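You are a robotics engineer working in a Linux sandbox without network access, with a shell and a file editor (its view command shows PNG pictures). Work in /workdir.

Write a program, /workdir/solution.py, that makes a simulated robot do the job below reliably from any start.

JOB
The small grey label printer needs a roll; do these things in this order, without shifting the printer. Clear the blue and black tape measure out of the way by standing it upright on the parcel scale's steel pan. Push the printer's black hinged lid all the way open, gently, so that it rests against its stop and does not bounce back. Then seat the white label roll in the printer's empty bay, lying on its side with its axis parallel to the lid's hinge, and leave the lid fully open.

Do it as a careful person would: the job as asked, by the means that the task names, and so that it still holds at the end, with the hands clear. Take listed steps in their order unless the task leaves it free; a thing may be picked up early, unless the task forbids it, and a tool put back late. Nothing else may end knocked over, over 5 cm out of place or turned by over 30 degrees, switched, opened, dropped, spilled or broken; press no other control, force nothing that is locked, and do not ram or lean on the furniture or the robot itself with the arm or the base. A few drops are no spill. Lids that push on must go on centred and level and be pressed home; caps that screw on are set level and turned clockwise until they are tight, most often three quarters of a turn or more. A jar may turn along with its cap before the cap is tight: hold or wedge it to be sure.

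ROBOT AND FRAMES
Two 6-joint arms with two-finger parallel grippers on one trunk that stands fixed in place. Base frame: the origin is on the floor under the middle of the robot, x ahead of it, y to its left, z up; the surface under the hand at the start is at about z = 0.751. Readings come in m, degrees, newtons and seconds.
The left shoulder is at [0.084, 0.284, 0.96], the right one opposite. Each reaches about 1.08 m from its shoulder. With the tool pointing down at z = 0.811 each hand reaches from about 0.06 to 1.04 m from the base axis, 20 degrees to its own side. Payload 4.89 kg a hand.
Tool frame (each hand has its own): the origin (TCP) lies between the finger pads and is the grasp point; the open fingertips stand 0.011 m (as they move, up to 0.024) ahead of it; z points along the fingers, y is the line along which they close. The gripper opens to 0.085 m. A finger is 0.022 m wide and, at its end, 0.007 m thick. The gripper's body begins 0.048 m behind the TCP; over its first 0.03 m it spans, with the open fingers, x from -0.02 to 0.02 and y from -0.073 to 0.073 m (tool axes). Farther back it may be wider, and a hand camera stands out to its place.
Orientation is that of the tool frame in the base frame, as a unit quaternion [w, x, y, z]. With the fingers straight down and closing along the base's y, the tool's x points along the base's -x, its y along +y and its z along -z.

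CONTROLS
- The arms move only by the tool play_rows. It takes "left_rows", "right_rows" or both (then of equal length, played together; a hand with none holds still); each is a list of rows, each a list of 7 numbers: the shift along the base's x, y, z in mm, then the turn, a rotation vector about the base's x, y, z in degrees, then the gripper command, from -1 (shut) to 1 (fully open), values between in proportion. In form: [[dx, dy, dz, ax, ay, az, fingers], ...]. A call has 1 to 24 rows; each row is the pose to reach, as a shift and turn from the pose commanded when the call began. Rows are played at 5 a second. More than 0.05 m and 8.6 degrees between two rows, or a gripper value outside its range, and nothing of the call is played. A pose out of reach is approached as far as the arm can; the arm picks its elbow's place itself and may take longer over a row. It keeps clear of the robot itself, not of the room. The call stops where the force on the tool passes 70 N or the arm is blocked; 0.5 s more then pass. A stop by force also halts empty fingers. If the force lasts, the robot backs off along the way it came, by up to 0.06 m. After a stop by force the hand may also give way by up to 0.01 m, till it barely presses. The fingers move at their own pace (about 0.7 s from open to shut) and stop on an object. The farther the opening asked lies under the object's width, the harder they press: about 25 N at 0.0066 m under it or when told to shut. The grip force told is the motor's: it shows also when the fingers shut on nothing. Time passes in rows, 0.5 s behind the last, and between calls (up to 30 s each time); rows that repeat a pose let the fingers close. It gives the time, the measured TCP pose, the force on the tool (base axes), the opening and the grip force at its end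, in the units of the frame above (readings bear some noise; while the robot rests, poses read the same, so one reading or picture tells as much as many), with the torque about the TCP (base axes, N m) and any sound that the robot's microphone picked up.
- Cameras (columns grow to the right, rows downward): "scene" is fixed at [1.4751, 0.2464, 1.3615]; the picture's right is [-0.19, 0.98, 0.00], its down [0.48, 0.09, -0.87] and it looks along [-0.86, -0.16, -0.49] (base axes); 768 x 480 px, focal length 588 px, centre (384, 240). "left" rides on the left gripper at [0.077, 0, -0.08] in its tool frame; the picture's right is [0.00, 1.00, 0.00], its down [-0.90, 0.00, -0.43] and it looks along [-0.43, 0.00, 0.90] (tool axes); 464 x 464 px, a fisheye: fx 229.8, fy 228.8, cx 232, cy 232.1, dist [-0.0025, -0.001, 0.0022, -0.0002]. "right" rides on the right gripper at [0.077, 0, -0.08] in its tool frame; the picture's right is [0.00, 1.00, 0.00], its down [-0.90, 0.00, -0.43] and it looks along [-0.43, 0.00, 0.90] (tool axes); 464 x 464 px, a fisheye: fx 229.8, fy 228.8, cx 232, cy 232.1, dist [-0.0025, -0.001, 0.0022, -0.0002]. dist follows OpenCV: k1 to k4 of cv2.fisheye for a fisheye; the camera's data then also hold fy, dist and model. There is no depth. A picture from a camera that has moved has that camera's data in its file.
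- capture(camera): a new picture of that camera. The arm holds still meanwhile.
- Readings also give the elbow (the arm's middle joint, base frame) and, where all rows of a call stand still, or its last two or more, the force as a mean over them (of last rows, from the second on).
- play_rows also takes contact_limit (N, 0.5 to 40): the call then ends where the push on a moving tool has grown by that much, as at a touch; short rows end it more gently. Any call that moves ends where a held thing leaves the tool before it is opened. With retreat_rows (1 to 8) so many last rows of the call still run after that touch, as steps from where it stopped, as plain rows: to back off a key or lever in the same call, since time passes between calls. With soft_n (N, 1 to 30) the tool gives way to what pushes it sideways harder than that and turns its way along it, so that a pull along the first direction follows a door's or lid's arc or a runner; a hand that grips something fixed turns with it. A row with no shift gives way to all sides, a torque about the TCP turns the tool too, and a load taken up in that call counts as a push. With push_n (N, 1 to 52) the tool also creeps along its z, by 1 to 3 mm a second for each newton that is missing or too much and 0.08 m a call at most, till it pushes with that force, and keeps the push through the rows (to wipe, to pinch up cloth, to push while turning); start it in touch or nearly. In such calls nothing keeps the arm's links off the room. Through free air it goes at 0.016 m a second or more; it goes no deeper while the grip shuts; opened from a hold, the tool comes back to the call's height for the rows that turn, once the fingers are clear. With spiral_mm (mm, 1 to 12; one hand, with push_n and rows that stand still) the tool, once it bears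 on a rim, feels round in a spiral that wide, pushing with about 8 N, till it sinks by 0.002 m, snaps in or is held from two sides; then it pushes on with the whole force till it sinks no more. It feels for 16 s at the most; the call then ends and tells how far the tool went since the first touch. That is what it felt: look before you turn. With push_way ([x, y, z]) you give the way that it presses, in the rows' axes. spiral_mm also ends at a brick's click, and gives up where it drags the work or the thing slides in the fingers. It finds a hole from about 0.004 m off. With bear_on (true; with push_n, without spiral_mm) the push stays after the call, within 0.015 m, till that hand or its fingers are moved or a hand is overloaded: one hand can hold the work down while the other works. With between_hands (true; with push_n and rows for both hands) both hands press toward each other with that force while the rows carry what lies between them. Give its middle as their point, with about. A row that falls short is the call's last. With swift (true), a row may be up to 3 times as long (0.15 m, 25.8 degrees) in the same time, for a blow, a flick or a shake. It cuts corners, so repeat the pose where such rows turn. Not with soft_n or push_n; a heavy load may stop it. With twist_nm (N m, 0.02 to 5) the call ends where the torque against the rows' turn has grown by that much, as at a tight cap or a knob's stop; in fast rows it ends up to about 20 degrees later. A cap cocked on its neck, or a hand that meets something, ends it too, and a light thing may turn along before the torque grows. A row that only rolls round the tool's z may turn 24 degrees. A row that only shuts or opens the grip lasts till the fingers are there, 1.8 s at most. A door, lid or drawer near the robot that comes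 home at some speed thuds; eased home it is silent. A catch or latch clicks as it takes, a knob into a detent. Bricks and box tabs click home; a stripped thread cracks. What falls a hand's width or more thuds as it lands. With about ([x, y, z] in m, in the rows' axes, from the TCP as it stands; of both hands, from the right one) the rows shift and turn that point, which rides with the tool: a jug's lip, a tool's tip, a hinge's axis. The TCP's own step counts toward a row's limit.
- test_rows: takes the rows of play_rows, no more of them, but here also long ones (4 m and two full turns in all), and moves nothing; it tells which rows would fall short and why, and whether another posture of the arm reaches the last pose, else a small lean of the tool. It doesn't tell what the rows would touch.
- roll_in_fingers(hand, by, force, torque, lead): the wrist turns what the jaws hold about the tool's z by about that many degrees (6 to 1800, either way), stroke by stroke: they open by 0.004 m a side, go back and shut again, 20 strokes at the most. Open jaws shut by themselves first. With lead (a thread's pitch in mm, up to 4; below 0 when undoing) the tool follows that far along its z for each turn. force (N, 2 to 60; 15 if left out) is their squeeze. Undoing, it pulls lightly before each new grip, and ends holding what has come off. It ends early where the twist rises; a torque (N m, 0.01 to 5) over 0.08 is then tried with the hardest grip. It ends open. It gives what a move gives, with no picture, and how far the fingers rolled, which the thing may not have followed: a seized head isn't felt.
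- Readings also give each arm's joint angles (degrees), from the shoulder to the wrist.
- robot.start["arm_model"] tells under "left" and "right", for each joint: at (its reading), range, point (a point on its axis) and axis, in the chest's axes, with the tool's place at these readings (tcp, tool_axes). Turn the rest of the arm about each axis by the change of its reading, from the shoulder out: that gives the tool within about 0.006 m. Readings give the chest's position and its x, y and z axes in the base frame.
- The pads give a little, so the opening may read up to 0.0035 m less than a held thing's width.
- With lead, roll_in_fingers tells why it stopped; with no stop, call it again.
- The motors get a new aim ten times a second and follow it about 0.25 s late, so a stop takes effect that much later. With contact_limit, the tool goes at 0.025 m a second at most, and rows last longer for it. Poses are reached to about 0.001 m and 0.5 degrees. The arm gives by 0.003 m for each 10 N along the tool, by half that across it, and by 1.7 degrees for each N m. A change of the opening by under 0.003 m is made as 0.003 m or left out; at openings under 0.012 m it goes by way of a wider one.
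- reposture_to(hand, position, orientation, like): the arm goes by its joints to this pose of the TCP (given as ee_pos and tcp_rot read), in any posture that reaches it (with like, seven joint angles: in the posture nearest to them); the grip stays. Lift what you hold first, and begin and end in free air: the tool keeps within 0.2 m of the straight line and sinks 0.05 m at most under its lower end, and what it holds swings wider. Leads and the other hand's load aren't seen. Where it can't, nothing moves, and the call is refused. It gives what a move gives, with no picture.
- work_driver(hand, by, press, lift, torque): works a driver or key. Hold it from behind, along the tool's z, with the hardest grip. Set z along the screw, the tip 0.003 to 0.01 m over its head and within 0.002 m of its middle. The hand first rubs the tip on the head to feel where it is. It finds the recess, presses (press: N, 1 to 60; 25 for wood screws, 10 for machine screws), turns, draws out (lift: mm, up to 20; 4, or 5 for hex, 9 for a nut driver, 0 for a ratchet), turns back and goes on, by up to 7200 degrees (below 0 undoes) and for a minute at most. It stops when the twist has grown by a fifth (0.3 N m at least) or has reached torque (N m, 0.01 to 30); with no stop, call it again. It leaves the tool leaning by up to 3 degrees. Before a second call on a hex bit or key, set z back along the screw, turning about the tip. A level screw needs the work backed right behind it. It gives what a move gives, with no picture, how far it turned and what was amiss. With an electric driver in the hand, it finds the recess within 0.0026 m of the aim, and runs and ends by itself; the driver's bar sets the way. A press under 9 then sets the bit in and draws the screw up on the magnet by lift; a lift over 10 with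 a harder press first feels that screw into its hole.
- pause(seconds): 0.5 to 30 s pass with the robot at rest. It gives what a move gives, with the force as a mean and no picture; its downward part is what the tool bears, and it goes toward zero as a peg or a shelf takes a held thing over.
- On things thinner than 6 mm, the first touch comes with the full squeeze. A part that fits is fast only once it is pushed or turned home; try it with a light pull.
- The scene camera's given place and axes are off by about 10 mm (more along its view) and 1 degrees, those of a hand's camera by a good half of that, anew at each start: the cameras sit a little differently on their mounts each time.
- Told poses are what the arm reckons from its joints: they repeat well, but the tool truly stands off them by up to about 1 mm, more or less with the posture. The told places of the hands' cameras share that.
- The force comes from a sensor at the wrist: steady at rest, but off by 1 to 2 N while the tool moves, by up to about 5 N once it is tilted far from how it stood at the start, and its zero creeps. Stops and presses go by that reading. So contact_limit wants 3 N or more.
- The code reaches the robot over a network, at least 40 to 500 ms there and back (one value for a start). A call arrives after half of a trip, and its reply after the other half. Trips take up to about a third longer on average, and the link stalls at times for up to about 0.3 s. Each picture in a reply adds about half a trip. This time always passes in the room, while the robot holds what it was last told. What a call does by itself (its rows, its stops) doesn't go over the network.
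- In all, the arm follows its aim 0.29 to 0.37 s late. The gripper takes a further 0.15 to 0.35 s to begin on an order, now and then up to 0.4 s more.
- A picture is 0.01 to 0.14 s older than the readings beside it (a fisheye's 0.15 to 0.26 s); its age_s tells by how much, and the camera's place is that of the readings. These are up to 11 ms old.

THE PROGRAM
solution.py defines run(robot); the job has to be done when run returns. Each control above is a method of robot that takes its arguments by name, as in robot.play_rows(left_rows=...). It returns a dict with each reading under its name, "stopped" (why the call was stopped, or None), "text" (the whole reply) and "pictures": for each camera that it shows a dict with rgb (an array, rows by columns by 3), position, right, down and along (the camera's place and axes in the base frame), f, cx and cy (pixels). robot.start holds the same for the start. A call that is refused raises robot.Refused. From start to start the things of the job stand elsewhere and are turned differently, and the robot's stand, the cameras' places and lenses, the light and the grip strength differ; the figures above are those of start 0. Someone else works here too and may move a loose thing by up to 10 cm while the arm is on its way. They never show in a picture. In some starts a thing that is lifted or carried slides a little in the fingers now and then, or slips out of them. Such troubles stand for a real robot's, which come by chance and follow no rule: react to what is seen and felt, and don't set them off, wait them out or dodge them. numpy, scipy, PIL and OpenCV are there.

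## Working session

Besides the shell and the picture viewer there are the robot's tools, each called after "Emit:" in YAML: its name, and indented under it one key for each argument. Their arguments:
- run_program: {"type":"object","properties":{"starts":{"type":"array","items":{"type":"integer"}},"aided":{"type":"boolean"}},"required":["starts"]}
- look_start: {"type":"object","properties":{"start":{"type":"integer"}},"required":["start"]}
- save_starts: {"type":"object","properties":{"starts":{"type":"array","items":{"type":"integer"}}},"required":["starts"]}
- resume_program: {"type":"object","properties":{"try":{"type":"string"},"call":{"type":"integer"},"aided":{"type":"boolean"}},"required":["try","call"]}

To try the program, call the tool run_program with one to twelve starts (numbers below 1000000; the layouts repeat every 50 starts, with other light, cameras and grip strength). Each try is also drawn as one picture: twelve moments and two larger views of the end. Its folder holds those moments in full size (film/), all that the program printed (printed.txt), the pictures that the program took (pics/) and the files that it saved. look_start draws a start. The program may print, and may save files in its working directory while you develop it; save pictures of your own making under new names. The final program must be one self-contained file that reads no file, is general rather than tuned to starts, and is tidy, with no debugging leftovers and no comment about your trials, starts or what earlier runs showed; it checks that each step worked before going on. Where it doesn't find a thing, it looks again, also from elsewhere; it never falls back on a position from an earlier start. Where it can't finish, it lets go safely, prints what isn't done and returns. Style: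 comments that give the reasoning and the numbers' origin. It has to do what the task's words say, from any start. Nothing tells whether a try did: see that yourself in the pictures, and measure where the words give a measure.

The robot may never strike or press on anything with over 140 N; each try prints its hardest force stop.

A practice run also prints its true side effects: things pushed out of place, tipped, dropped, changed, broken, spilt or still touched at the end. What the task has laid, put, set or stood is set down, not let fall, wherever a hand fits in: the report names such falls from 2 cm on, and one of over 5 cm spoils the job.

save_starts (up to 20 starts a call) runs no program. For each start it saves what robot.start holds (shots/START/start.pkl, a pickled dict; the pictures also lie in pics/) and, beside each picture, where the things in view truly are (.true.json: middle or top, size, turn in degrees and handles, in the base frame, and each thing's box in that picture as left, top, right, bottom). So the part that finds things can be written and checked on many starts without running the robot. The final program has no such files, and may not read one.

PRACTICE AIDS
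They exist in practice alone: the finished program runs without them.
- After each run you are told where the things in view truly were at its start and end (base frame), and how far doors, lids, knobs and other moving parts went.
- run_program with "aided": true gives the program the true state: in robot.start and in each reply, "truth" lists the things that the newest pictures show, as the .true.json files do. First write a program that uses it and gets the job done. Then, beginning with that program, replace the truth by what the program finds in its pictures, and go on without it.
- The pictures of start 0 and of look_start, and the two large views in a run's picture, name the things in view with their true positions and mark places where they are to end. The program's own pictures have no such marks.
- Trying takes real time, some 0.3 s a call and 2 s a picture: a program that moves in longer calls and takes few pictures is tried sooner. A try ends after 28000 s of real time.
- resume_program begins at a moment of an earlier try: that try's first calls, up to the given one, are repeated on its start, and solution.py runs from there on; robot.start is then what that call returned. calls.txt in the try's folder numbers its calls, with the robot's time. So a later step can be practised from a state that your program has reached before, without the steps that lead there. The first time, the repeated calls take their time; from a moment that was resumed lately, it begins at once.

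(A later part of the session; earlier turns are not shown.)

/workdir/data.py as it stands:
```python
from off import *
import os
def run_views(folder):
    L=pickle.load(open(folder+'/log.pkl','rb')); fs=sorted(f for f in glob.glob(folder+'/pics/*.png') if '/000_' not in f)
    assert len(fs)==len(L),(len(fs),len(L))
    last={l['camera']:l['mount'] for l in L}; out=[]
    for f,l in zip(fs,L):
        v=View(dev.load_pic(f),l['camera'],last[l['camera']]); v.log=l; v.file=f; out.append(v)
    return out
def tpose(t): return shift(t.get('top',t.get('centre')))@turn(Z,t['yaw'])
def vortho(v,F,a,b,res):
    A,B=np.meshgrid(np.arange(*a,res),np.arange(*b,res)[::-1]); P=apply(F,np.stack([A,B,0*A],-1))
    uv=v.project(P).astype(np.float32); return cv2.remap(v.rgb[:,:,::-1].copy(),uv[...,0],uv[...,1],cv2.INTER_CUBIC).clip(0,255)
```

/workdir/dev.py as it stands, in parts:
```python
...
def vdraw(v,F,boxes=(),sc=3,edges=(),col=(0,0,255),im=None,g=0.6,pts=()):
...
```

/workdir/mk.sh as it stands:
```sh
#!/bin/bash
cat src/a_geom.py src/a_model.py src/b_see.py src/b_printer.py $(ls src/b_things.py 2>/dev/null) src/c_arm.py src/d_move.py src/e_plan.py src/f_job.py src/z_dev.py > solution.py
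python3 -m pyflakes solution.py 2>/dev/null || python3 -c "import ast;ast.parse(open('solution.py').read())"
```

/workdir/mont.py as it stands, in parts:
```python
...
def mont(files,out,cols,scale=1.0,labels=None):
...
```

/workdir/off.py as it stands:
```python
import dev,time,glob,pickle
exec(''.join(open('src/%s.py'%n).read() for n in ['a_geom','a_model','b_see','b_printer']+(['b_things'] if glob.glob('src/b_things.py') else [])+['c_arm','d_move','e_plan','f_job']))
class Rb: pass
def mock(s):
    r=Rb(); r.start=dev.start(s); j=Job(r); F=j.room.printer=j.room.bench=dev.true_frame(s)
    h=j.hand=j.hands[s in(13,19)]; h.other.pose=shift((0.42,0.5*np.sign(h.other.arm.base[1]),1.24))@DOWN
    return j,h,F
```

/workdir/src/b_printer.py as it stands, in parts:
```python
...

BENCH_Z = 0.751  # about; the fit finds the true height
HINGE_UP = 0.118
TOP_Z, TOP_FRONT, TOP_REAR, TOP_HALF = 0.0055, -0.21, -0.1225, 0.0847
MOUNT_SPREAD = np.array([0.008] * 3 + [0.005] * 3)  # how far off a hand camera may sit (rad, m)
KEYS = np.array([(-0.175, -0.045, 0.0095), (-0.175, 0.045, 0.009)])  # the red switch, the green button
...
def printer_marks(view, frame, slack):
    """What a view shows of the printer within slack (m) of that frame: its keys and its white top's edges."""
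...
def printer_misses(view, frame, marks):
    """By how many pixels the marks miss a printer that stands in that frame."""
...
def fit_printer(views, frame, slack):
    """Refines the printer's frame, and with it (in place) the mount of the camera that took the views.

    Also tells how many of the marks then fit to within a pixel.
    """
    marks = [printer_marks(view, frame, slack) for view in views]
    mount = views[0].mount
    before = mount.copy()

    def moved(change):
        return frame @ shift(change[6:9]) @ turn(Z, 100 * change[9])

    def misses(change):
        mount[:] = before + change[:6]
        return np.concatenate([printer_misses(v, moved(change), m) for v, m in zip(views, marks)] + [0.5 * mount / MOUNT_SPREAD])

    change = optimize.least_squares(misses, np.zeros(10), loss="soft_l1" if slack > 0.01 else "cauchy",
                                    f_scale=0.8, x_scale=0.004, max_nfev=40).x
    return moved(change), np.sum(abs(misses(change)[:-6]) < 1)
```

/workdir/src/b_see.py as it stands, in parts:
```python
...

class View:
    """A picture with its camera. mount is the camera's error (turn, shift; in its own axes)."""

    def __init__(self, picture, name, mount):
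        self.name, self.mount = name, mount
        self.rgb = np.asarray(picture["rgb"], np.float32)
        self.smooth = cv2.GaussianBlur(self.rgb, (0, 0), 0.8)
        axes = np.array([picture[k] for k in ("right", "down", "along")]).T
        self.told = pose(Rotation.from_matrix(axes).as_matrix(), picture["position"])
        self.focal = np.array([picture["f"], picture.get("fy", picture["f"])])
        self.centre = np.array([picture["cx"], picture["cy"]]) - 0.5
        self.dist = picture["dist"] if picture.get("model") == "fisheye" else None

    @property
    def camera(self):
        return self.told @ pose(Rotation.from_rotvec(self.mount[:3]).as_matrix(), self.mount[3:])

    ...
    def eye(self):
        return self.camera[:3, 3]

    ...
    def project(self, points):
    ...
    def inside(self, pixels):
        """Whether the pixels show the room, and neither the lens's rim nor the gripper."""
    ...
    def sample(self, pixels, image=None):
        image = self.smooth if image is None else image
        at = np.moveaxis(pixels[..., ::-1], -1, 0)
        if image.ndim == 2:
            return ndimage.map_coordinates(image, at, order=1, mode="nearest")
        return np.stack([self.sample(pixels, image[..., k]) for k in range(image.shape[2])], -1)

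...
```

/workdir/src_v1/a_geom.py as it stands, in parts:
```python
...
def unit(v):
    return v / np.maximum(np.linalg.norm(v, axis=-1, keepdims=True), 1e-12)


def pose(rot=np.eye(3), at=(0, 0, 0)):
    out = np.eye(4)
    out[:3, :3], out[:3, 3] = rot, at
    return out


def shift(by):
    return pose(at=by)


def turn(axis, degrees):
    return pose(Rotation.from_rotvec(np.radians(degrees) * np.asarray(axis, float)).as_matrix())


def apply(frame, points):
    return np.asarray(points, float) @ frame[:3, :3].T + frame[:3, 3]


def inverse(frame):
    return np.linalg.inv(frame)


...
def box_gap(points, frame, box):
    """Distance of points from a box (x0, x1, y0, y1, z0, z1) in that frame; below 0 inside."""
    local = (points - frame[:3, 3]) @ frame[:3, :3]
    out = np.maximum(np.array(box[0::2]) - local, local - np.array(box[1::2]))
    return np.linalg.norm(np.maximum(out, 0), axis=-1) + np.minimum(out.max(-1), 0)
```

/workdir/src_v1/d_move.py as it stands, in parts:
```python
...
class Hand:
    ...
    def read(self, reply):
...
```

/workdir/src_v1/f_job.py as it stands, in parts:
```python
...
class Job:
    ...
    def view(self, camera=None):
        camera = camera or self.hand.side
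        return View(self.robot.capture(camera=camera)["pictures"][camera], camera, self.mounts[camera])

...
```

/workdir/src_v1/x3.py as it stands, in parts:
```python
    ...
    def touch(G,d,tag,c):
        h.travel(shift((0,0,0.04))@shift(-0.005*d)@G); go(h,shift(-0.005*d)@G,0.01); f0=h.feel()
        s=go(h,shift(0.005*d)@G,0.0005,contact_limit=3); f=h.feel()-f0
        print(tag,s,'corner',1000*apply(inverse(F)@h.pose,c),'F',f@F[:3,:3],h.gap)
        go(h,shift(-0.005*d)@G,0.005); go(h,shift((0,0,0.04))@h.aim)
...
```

```bash
cd /workdir && cat > src/a_model.py <<'E'

# ---------------------------------------------------------------- the things and their sizes
# Sizes (m) are measured from hand camera pictures and by touch. The printer's frame has its origin
# in the middle of the hinge: u runs from the printer's front to the hinge, v along the hinge, z up.

BENCH_Z = 0.751  # about, in the base frame; the survey finds the true height
HINGE_UP, PAN_UP = 0.118, 0.061  # over the bench
TOP_Z, TOP_FRONT, TOP_REAR, TOP_HALF = 0.0055, -0.21, -0.1225, 0.0847  # the white top before the lid
LID_HALF, LID_AJAR, LID_STOP = 0.0845, 1.3, 100.0
LID = (-0.122, 0, -LID_HALF, LID_HALF, -TOP_Z, TOP_Z)
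RIB_U, RIB_LENGTH, RIB_THICK = -0.1115, 0.06, 0.008  # the low grip on the lid
PAN = (-0.185, 0.185, -0.13, 0.13, -PAN_UP, 0)
TAPE_FOOT, TAPE_THICK, TAPE_LENGTH = 0.0335, 0.032, 0.068
ROLL_RADIUS, ROLL_HALF, ROLL_PAST = 0.04, 0.05, 0.005
ROLL_RELEASE, ROLL_SEATED = (-0.060, 0, -0.012), (-0.066, 0, -0.059)
FURNITURE = [
    ("post", (-0.395, -0.36, 0.224, 0.252, -0.12, 1.5)), ("lamp switch", (-0.433, -0.395, 0.209, 0.267, 0.232, 0.32)),
    ("shut carton", (0.06, 0.30, -0.635, -0.165, -0.118, 0.133)), ("open carton", (-0.34, 0.03, -1.15, -0.56, -0.115, 0.235)),
    ("lamp boxes", (-0.45, -0.36, -1.1, -0.484, -0.118, 0.11)), ("socket", (-0.175, -0.065, 0.215, 0.31, -0.115, 0.02)),
    ("bench", (-0.78, 0.42, -2, 0.33, -0.2, -0.115))]
PRINTER = (-0.215, 0.005, -0.085, 0.085, -0.115, 0.014)


class Room:
    """What the arms have to keep clear of, and what loose things may rest on."""

    def __init__(self):
        self.bench = None  # the printer's frame as first found; it stays if the printer is nudged
        self.printer = None
        self.pan = None
        self.things = {}  # name: (frame, box)

    def obstacles(self):
        if self.bench is None:
            return [("anything on the bench", np.eye(4), (0.2, 2, -2, 2, 0, 1.11))]
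        return ([(name, self.bench, box) for name, box in FURNITURE] + [("printer", self.printer, PRINTER)]
                + [(name, *thing) for name, thing in self.things.items()])

    def floor(self, points):
        """The height of the top that lies under each point."""
        height = np.full(points.shape[:-1], self.bench[2, 3] - HINGE_UP)
        for frame, box, top in ((self.pan, PAN, 0), (self.printer, PRINTER, TOP_Z)):
            if frame is not None:
                height = np.where(box_gap(points, frame, (*box[:4], -9, 9)) < 0, frame[2, 3] + top, height)
        return height
E
python3 - <<'E'
s=open('src/b_printer.py').read()
a=s.index('BENCH_Z = '); b=s.index('MOUNT_SPREAD')
s=s[:a]+s[b:]
s=s.replace('mount = views[0].mount','mount = views[0].quirks.mount')
open('src/b_printer.py','w').write(s)
s=open('src/b_see.py').read()
s=s.replace('''class View:
    """A picture with its camera. mount is the camera's error (turn, shift; in its own axes)."""

    def __init__(self, picture, name, mount):
        self.name, self.mount = name, mount
''','''class Quirks:
    """What is learnt about a camera on the way."""

    def __init__(self):
        self.mount = np.zeros(6)  # how it sits off its told place: turn and shift, in its own axes
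        self.white = np.ones(3)  # the colour that it gives to white


class View:
    """A picture with its camera."""

    def __init__(self, picture, quirks):
        self.quirks = quirks
''')
s=s.replace('''        return self.told @ pose(Rotation.from_rotvec(self.mount[:3]).as_matrix(), self.mount[3:])''','''        mount = self.quirks.mount
        return self.told @ pose(Rotation.from_rotvec(mount[:3]).as_matrix(), mount[3:])''')
open('src/b_see.py','w').write(s)
s=open('data.py').read()
s=s.replace("last={l['camera']:l['mount'] for l in L}; out=[]","""last={}; out=[]
    for l in L: q=last[l['camera']]=Quirks(); q.mount=l['mount']; q.white=l.get('white',q.white)""").replace("l['camera'],last[l['camera']]); v.log=l;","last[l['camera']]); v.name=l['camera']; v.log=l;")
open('data.py','w').write(s)
E
cat > src/b_things.py <<'E'


# ---------------------------------------------------------------- finding the loose things and the lid

ROUND = np.radians(np.arange(0, 360, 15))
ROUGH, FINE = (0.016, 0.008, 0.005, 0.003), (0.004, 0.003, 0.002, 0.0012, 0.0007, 0.0004)  # search steps, m


def placed(frames, points):
    """The points in each of many frames."""
    return points @ frames[:, :3, :3].transpose(0, 2, 1) + frames[:, None, :3, 3]


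def corners(box):
    return np.array(list(itertools.product(box[0:2], box[2:4], box[4:6])))


def outline_contrast(view, image, bodies, margin):
    """For each convex body (given by its corners): by what share the image is brighter a margin (m)
    inside its outline than as far outside. What is out of sight counts as no contrast."""
    rays = bodies - view.eye
    middle = rays.mean(1, keepdims=True)
    ahead, distance = unit(middle), np.linalg.norm(middle, axis=-1, keepdims=True)
    rays = rays * distance / np.maximum((rays * ahead).sum(-1, keepdims=True), 0.01)
    right = unit(np.cross(view.camera[:3, 1], ahead))
    ways = np.cos(ROUND)[:, None] * right + np.sin(ROUND)[:, None] * np.cross(ahead, right)
    hull = np.take_along_axis(rays, (ways @ rays.transpose(0, 2, 1)).argmax(-1)[..., None], 1)
    sides = np.roll(hull, -1, 1) - hull
    points = view.eye + hull + np.linspace(0.1, 0.9, 4)[:, None, None, None] * sides
    outward = unit(np.cross(sides, ahead)) * np.maximum(margin, 1.5 * distance / view.focal[0])  # edges are 3 pixels soft
    pixels = view.project(np.array([points - outward, points + outward]))
    inner, outer = view.sample(pixels, image)
    contrast = (inner - outer) / (np.maximum(inner, outer) + 40) * view.inside(pixels[1])
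    return np.average(contrast.mean(0), 1, np.linalg.norm(sides, axis=-1))


def lid_angle(views, printer):
    """The angle at which the lid's outline is darkest against its surroundings."""
    angles = np.arange(0, LID_STOP + 6, 0.5)
    lids = placed(np.array([printer @ turn(Y, angle) for angle in angles]), corners(LID))
    return angles[np.argmin(sum(outline_contrast(view, view.smooth.max(-1), lids, 0.002) for view in views))]


class Thing:
    """A loose thing, found by trying out places for its model in the pictures.

    Each kind tells which pixels have its colour, rates frames against each other, and gives a
    frame its merit, where 1 is just good enough. floor tells the height of what it rests on;
    without it, the height is searched for as well.
    """

    def refine(self, views, frame, spreads, floor=None):
        """Shifts and turns the frame at random, ever less, going on from the best tries each time."""
        dice = np.random.default_rng(0)
        frames = frame[None]
        for spread in spreads:
            tries = frames[np.arange(500 if spread > 0.01 else 150) % len(frames)]
            nudges = dice.normal(size=(len(tries), 4)) * (spread, spread, spread, 3 if spread > 0.01 else 30 * spread)
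            nudges[:len(frames)] = 0
            tries[:, :3, 3] += nudges[:, :3]
            tries[:, :3, :3] = Rotation.from_rotvec(nudges[:, 3:] * Z).as_matrix() @ tries[:, :3, :3]
            if floor:
                tries[:, 2, 3] = floor(tries[:, :3, 3]) + abs(frame[2, :3]) @ self.box[1::2]
            frames = tries[np.argsort(-sum(self.rate(view, tries, spread) for view in views))[:8]]
        return frames[0]

    def spot(self, views, floor, around, within):
        """Where the views show it, not farther than that from a point; or None."""
        steps = np.arange(-within - 0.06, within + 0.06, 0.004)
        points = around * (1, 1, 0) + np.stack(np.meshgrid(steps, steps, 0.0), -1)[:, :, 0]
        points[..., 2] = floor(points) + 0.04
        pixels = views[-1].project(points)
        plan = views[-1].sample(pixels, self.colour(views[-1])) * views[-1].inside(pixels)
        patch = ndimage.gaussian_filter(plan, 4) - ndimage.gaussian_filter(plan, 12)  # patches of about its size
        peaks = (patch == ndimage.maximum_filter(patch, 15)) & (patch > 1e-3) & (np.hypot(*np.meshgrid(steps, steps)) < within)
        seeds = points[peaks][np.argsort(-patch[peaks])[:6]]

        def worst_merit(frame):
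            return min(self.merit(view, frame) for view in views)

        frames = [self.refine(views, shift(seed) @ rest, ROUGH, floor) for seed in seeds for rest in self.rests]
        frames = [self.refine(views, frame, FINE, floor) for frame in sorted(frames, key=worst_merit)[-3:]]
        self.last = frames
        return max((frame for frame in frames if worst_merit(frame) >= 1), key=worst_merit, default=None)


class Tape(Thing):
    """Its frame has x along its length toward the hook, y through its faces and z up from its foot.

    The black case is 66 mm round above and square below. Each face bears a blue disc of 54 mm, one
    with a black label, one with a steel clip; a blue slider sits on the rim.
    """

    name = "tape measure"
    box = (-0.036, 0.036, -0.017, 0.017, -TAPE_FOOT, TAPE_FOOT)
    rests = np.eye(4), turn(X, 90), turn(X, -90)
    case = np.array([(0.033 * np.cos(a) - 0.0025, y, 0.033 * np.sin(a)) for y in (-0.016, 0.016) for a in ROUND[:13]]
                    + [(x, y, -0.032) for y in (-0.016, 0.016) for x in (-0.034, 0.032)])

    def __init__(self):
        step, skin = 0.0045, []  # patches: place, normal times area, and whether blue or black
        for x, z, side in itertools.product(*[step * np.arange(-7, 8)] * 2, (-1, 1)):
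            label = side < 0 and abs(x) < 0.0195 and abs(z) < 0.0115
            clip = side > 0 and abs(x) < 0.01 and z < 0.02
            if (np.hypot(x, z) < 0.033 or z < 0) and not clip:
                skin.append((x, 0.017 * side, z, *(side * step ** 2 * Y), np.hypot(x, z) < 0.0272 and not label))
        for angle, y in itertools.product(range(-88, 89, 8), step * np.arange(-2.5, 3)):
            out, slider = apply(turn(Y, angle), Z), 30 < angle < 57 and abs(y) < 0.008
            skin.append((*((0.036 if slider else 0.033) * out + y * Y), *(step ** 2 * out), slider))
        skin = np.array(skin)
        self.points, self.normals, self.blue = skin[:, :3] - 0.0025 * X, skin[:, 3:6], skin[:, 6] > 0

    @staticmethod
    @functools.lru_cache(maxsize=4)
    def colour(view):
        """How surely each pixel is its blue: the measure is about 0.3 there, and under 0.1 on grey and on the cyan mat."""
        red, green, blue = np.moveaxis(view.smooth / view.quirks.white, -1, 0)
        return np.interp((blue - green - 0.3 * abs(green - red)) / (blue + 15), (0.11, 0.22), (0, 1))

    def areas(self, view, frames):
        """Pixels that should be blue and are; that should be blue; and that should be black but are blue."""
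        points = placed(frames, self.points)
        sight, pixels = view.eye - points, view.project(points)
        facing = (self.normals @ frames[:, :3, :3].transpose(0, 2, 1) * sight).sum(-1)
        area = np.maximum(facing, 0) * view.focal[0] ** 2 / np.linalg.norm(sight, axis=-1) ** 3 * view.inside(pixels)
        blue = area * view.sample(pixels, self.colour(view))
        return blue[:, self.blue].sum(1), area[:, self.blue].sum(1), blue[:, ~self.blue].sum(1)

    def darkness(self, view, frames, margin):
        return -outline_contrast(view, view.smooth[..., 1], placed(frames, self.case), margin)

    def rate(self, view, frames, spread):
        right, due, wrong = self.areas(view, frames)
        unit_area = 0.0005 * (view.focal[0] / np.linalg.norm(frames[0, :3, 3] - view.eye)) ** 2
        return (2 * right - 0.7 * due - 0.5 * wrong) / unit_area + 2 * self.darkness(view, frames, spread)

    def merit(self, view, frame):
        right, due, wrong = self.areas(view, frame[None])
        return float(((right - 0.5 * wrong) / (due + 20) + self.darkness(view, frame[None], 0.002))[0]) / 0.5


class Roll(Thing):
    """Its frame has x along its axis."""

    name = "roll"
    box = (-ROLL_HALF, ROLL_HALF, -ROLL_RADIUS, ROLL_RADIUS, -ROLL_RADIUS, ROLL_RADIUS)
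    rests = np.eye(4), turn(Y, 90)
    rims = np.array([(x, ROLL_RADIUS * np.cos(a), ROLL_RADIUS * np.sin(a)) for x in (-ROLL_HALF, ROLL_HALF) for a in ROUND])

    @staticmethod
    @functools.lru_cache(maxsize=4)
    def colour(view):
        return view.smooth.min(-1)

    def rate(self, view, frames, spread):
        return outline_contrast(view, self.colour(view), placed(frames, self.rims), spread)

    def merit(self, view, frame):
        return float(self.rate(view, frame[None], 0.002)[0]) / 0.3
E
cat > t22.py <<'E'
from data import *
import sys
tape,roll=Tape(),Roll()
def err(f,T,m=360):
    D=inverse(T)@f; return '%s y%.1f up%.0f'%((D[:3,3]*1000).round(1),(np.degrees(np.arctan2(D[1,0],D[0,0]))+m/2)%m-m/2,D[2,2])
for f in ['runs/017_start13']+['runs/018_start%d'%s for s in (22,51,35,5,37,8,27)]:
    V=run_views(f)[-14:]; F=V[5].log['printer']; 
    w=np.median([v.colour(apply(F,[(-0.14,0,0.0055)]))[0] for v in V[:5]],0); V[0].quirks.white=w/w.mean()
    room=Room(); room.bench=room.printer=V[9].log['printer']; room.pan=tpose(V[5].log['truth']['scale platter'])
    G=fit_printer([V[8],V[13]],fit_printer([V[8],V[13]],F,0.02)[0],0.004)[0] if 0 else room.printer
    print(f,'lid',[(float(lid_angle([V[i]],G)),V[i].log['truth']['printer lid']['now']) for i in (8,13,3)])
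    for name,th,ids in (('tape measure',tape,[3,4]),('tape measure',tape,[0]),('tape measure',tape,[7]),('label roll',roll,[9]),('label roll',roll,[9,10])):
        vs=[V[i] for i in ids]; T=tpose(vs[-1].log['truth'][name]); t=time.time()
        R=th.spot(vs,room.floor,T[:3,3],0.13 if len(ids)>1 else 0.4)
        oth=[round(min(th.merit(v,r) for v in vs),2) for r in th.last if np.linalg.norm((r-T)[:3,3])>0.04 or abs(r[2,2])<.5]
        if R is None: print('  ',name[:5],ids,'none'); continue
        print('  ',name[:5],ids,err(R,T,360 if th is tape else 180),np.round([th.merit(v,R) for v in vs],2),'others',max(oth+[0]),end=' ')
        if len(ids)>1:
            vs=vs+[V[6 if th is tape else 11]]; r=th.refine(vs,R,FINE,room.floor); print('near',err(r,T,360 if th is tape else 180),round(th.merit(vs[-1],r),2),end='')
        print()
E
time python3 t22.py
```

```text
runs/017_start13 lid [(100.0, 100.0), (100.0, 100.0), (4.0, -0.0)]
   tape  [3, 4] [ 0.2 -0.7 -1. ] y0.4 up1 [1.85 1.93] others 0.7 near [-0.1 -0.7 -1. ] y0.9 up1 1.82
   tape  [0] [ 119.5   18.4 -124.5] y-169.8 up1 [1.42] others 1.42 
   tape  [7] [ 0.4 -2.7  0.5] y-5.2 up1 [1.64] others 0.55 
   label [9] [ 1.3 -1.1 -1. ] y1.4 up1 [1.18] others 0.74 
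   label [9, 10] [-0.2 -1.  -1. ] y0.3 up1 [1.09 1.5 ] others 0.31 near [-0.9 -0.5 -1. ] y-0.1 up1 1.72
runs/018_start22 lid [(101.0, 100.0), (101.5, 100.0), (5.0, -0.0)]
   tape  [3, 4] [ 0.   1.1 -0.8] y1.9 up1 [2.04 2.11] others 0.79 near [ 0.5  0.5 -0.8] y-0.5 up1 1.6
   tape  [0] [ 0.9  0.2 -0.8] y3.8 up1 [1.95] others 1.49 
   tape  [7] [ 1.3  0.6 -0.5] y-0.1 up1 [1.95] others 0.86 
   label [9] [-1.4  0.3  0.2] y-0.7 up1 [1.79] others 0.96 
   label [9, 10] [-1.6  0.4  0.2] y-0.1 up1 [1.78 2.  ] others 0.7 near [-1.1  0.2  0.2] y0.3 up1 1.77
runs/018_start51 lid [(102.0, 100.0), (101.5, 99.8), (3.0, -0.0)]
   tape  [3, 4] [ 0.4  0.8 -0.9] y0.9 up1 [1.81 2.04] others 0.23 near [ 0.4  0.8 -0.9] y0.9 up1 2.04
   tape  [0] [ 0.4  0.2 -0.9] y1.7 up1 [1.86] others 1.66 
   tape  [7] [ 1.3 -0.9 -0.5] y1.0 up1 [2.31] others 1.33 
   label [9] [ 2.7 -1.   0.1] y0.3 up1 [2.19] others 0.82 
   label [9, 10] [1.2 0.2 0.1] y0.5 up1 [2.07 1.97] others 0.65 near [0.8 0.4 0.1] y0.5 up1 1.93
runs/018_start35 lid [(28.0, 2.6), (68.0, -0.0), (5.5, -0.0)]
   tape  [3, 4] [-4.   1.6  0.4] y5.5 up1 [1.83 1.85] others 1.15 near [-3.5  0.7  0.4] y4.7 up1 1.66
   tape  [0] [-1.2  2.3  0.4] y3.6 up1 [1.99] others 1.45 
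   tape  [7] [2.  0.4 0.5] y2.5 up1 [2.02] others 1.21 
   label [9] [-3.   2.1  0.4] y2.8 up1 [1.94] others 0.97 
   label [9, 10] [0.2 0.1 0.4] y2.1 up1 [1.61 1.88] others 0.56 near [-0.4  0.   0.4] y2.2 up1 2.13
runs/018_start5 lid [(28.0, 60.7), (86.0, 89.8), (4.5, -0.0)]
   tape  [3, 4] [-0.4  0.9 -0.8] y4.5 up1 [1.91 2.04] others 1.07 near [-0.5  0.6 -0.8] y3.5 up1 1.57
   tape  [0] [ 0.9  1.5 -0.8] y2.3 up1 [2.07] others 1.51 
   tape  [7] [ 1.  -0.2 -0.5] y0.9 up1 [2.26] others 0.88 
   label [9] [0.4 0.5 0.2] y0.3 up1 [2.06] others 0.83 
   label [9, 10] [0.  0.6 0.2] y0.0 up1 [2.06 2.14] others 0.66 near [0.  0.6 0.2] y0.0 up1 2.28
runs/018_start37 lid [(3.5, 100.0), (105.5, 100.0), (4.5, -0.0)]
   tape  [3, 4] [1.9 0.3 0. ] y2.1 up1 [2.03 2.02] others 1.49 near [2.2 0.3 0. ] y0.6 up1 1.8
   tape  [0] [2.2 0.9 0. ] y-1.3 up1 [2.01] others 1.66 
   tape  [7] [1.5 1.1 0.5] y0.0 up1 [2.09] others 1.24 
   label [9] [-0.9  0.3  0. ] y0.0 up1 [1.91] others 0.87 
   label [9, 10] [0.2 0.5 0. ] y-0.0 up1 [1.88 1.87] others 0.51 near [-0.5  0.4  0. ] y-0.0 up1 2.0
runs/018_start8 lid [(103.0, 100.0), (16.0, 100.0), (5.0, -0.0)]
   tape  [3, 4] [ 3.1  0.2 -1.5] y2.0 up1 [2.   1.88] others 1.02 near [ 2.9  0.2 -1.5] y1.2 up1 1.92
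   tape  [0] [ 2.6 -0.3 -1.5] y1.8 up1 [1.63] others 1.18 
   tape  [7] [ 1.8 -1.4 -0.5] y-0.2 up1 [2.26] others 1.27 
   label [9] [-1.1  5.2 -0.5] y-0.8 up1 [1.8] others 1.37 
   label [9, 10] [-1.   0.3 -0.5] y-1.8 up1 [1.28 1.82] others 0.67 near [ 0.1 -0.  -0.5] y-1.6 up1 2.0
runs/018_start27 lid [(92.0, 100.0), (93.0, 100.0), (5.0, -0.0)]
   tape  [3, 4] [-0.1  0.8 -1. ] y1.7 up1 [2.02 1.94] others 1.31 near [ 0.5  0.7 -1. ] y0.5 up1 1.89
   tape  [0] [-0.4  1.8 -1. ] y2.4 up1 [2.09] others 1.39 
   tape  [7] [ 1.5 -1.1 -0.5] y-0.9 up1 [1.95] others 0.61 
   label [9] [ 1.3 -1.  -0. ] y0.3 up1 [1.93] others 0.93 
   label [9, 10] [ 0.  -0.9 -0. ] y-0.0 up1 [1.9  1.87] others 0.64 near [ 0.  -0.5 -0. ] y-0.0 up1 2.18
real	0m48.552s
user	0m48.197s
sys	0m0.436s
```

```bash
cd /workdir && cat > t24.py <<'E'
from data import *
ims=[]
for f in ['runs/017_start13']+['runs/018_start%d'%s for s in (22,51,37,8)]:
    V=run_views(f)[-14:]; F=V[9].log['printer']
    for i in (8,13):
        v=V[i]; G=F
        for slack in (0.02,0.005,0.002):
            m=printer_marks(v,G,slack); mv=lambda c:G@shift((c[0],c[1],0))@turn(Z,100*c[2])
            G=mv(optimize.least_squares(lambda c:np.r_[printer_misses(v,mv(c),m),c],np.zeros(3),loss='soft_l1',x_scale=0.004).x)
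        im=dev.vdraw(v,G@turn(Y,100),[LID],sc=2); p=(v.project(apply(G,(-0.02,0,0.05)))*2).astype(int)
        ims.append(cv2.getRectSubPix(im,(390,440),(float(p[0]),float(p[1]))))
dev.mont(ims[0::2]+ims[1::2],'m.png',5)
E
python3 t24.py
```

```text
(no output)
```

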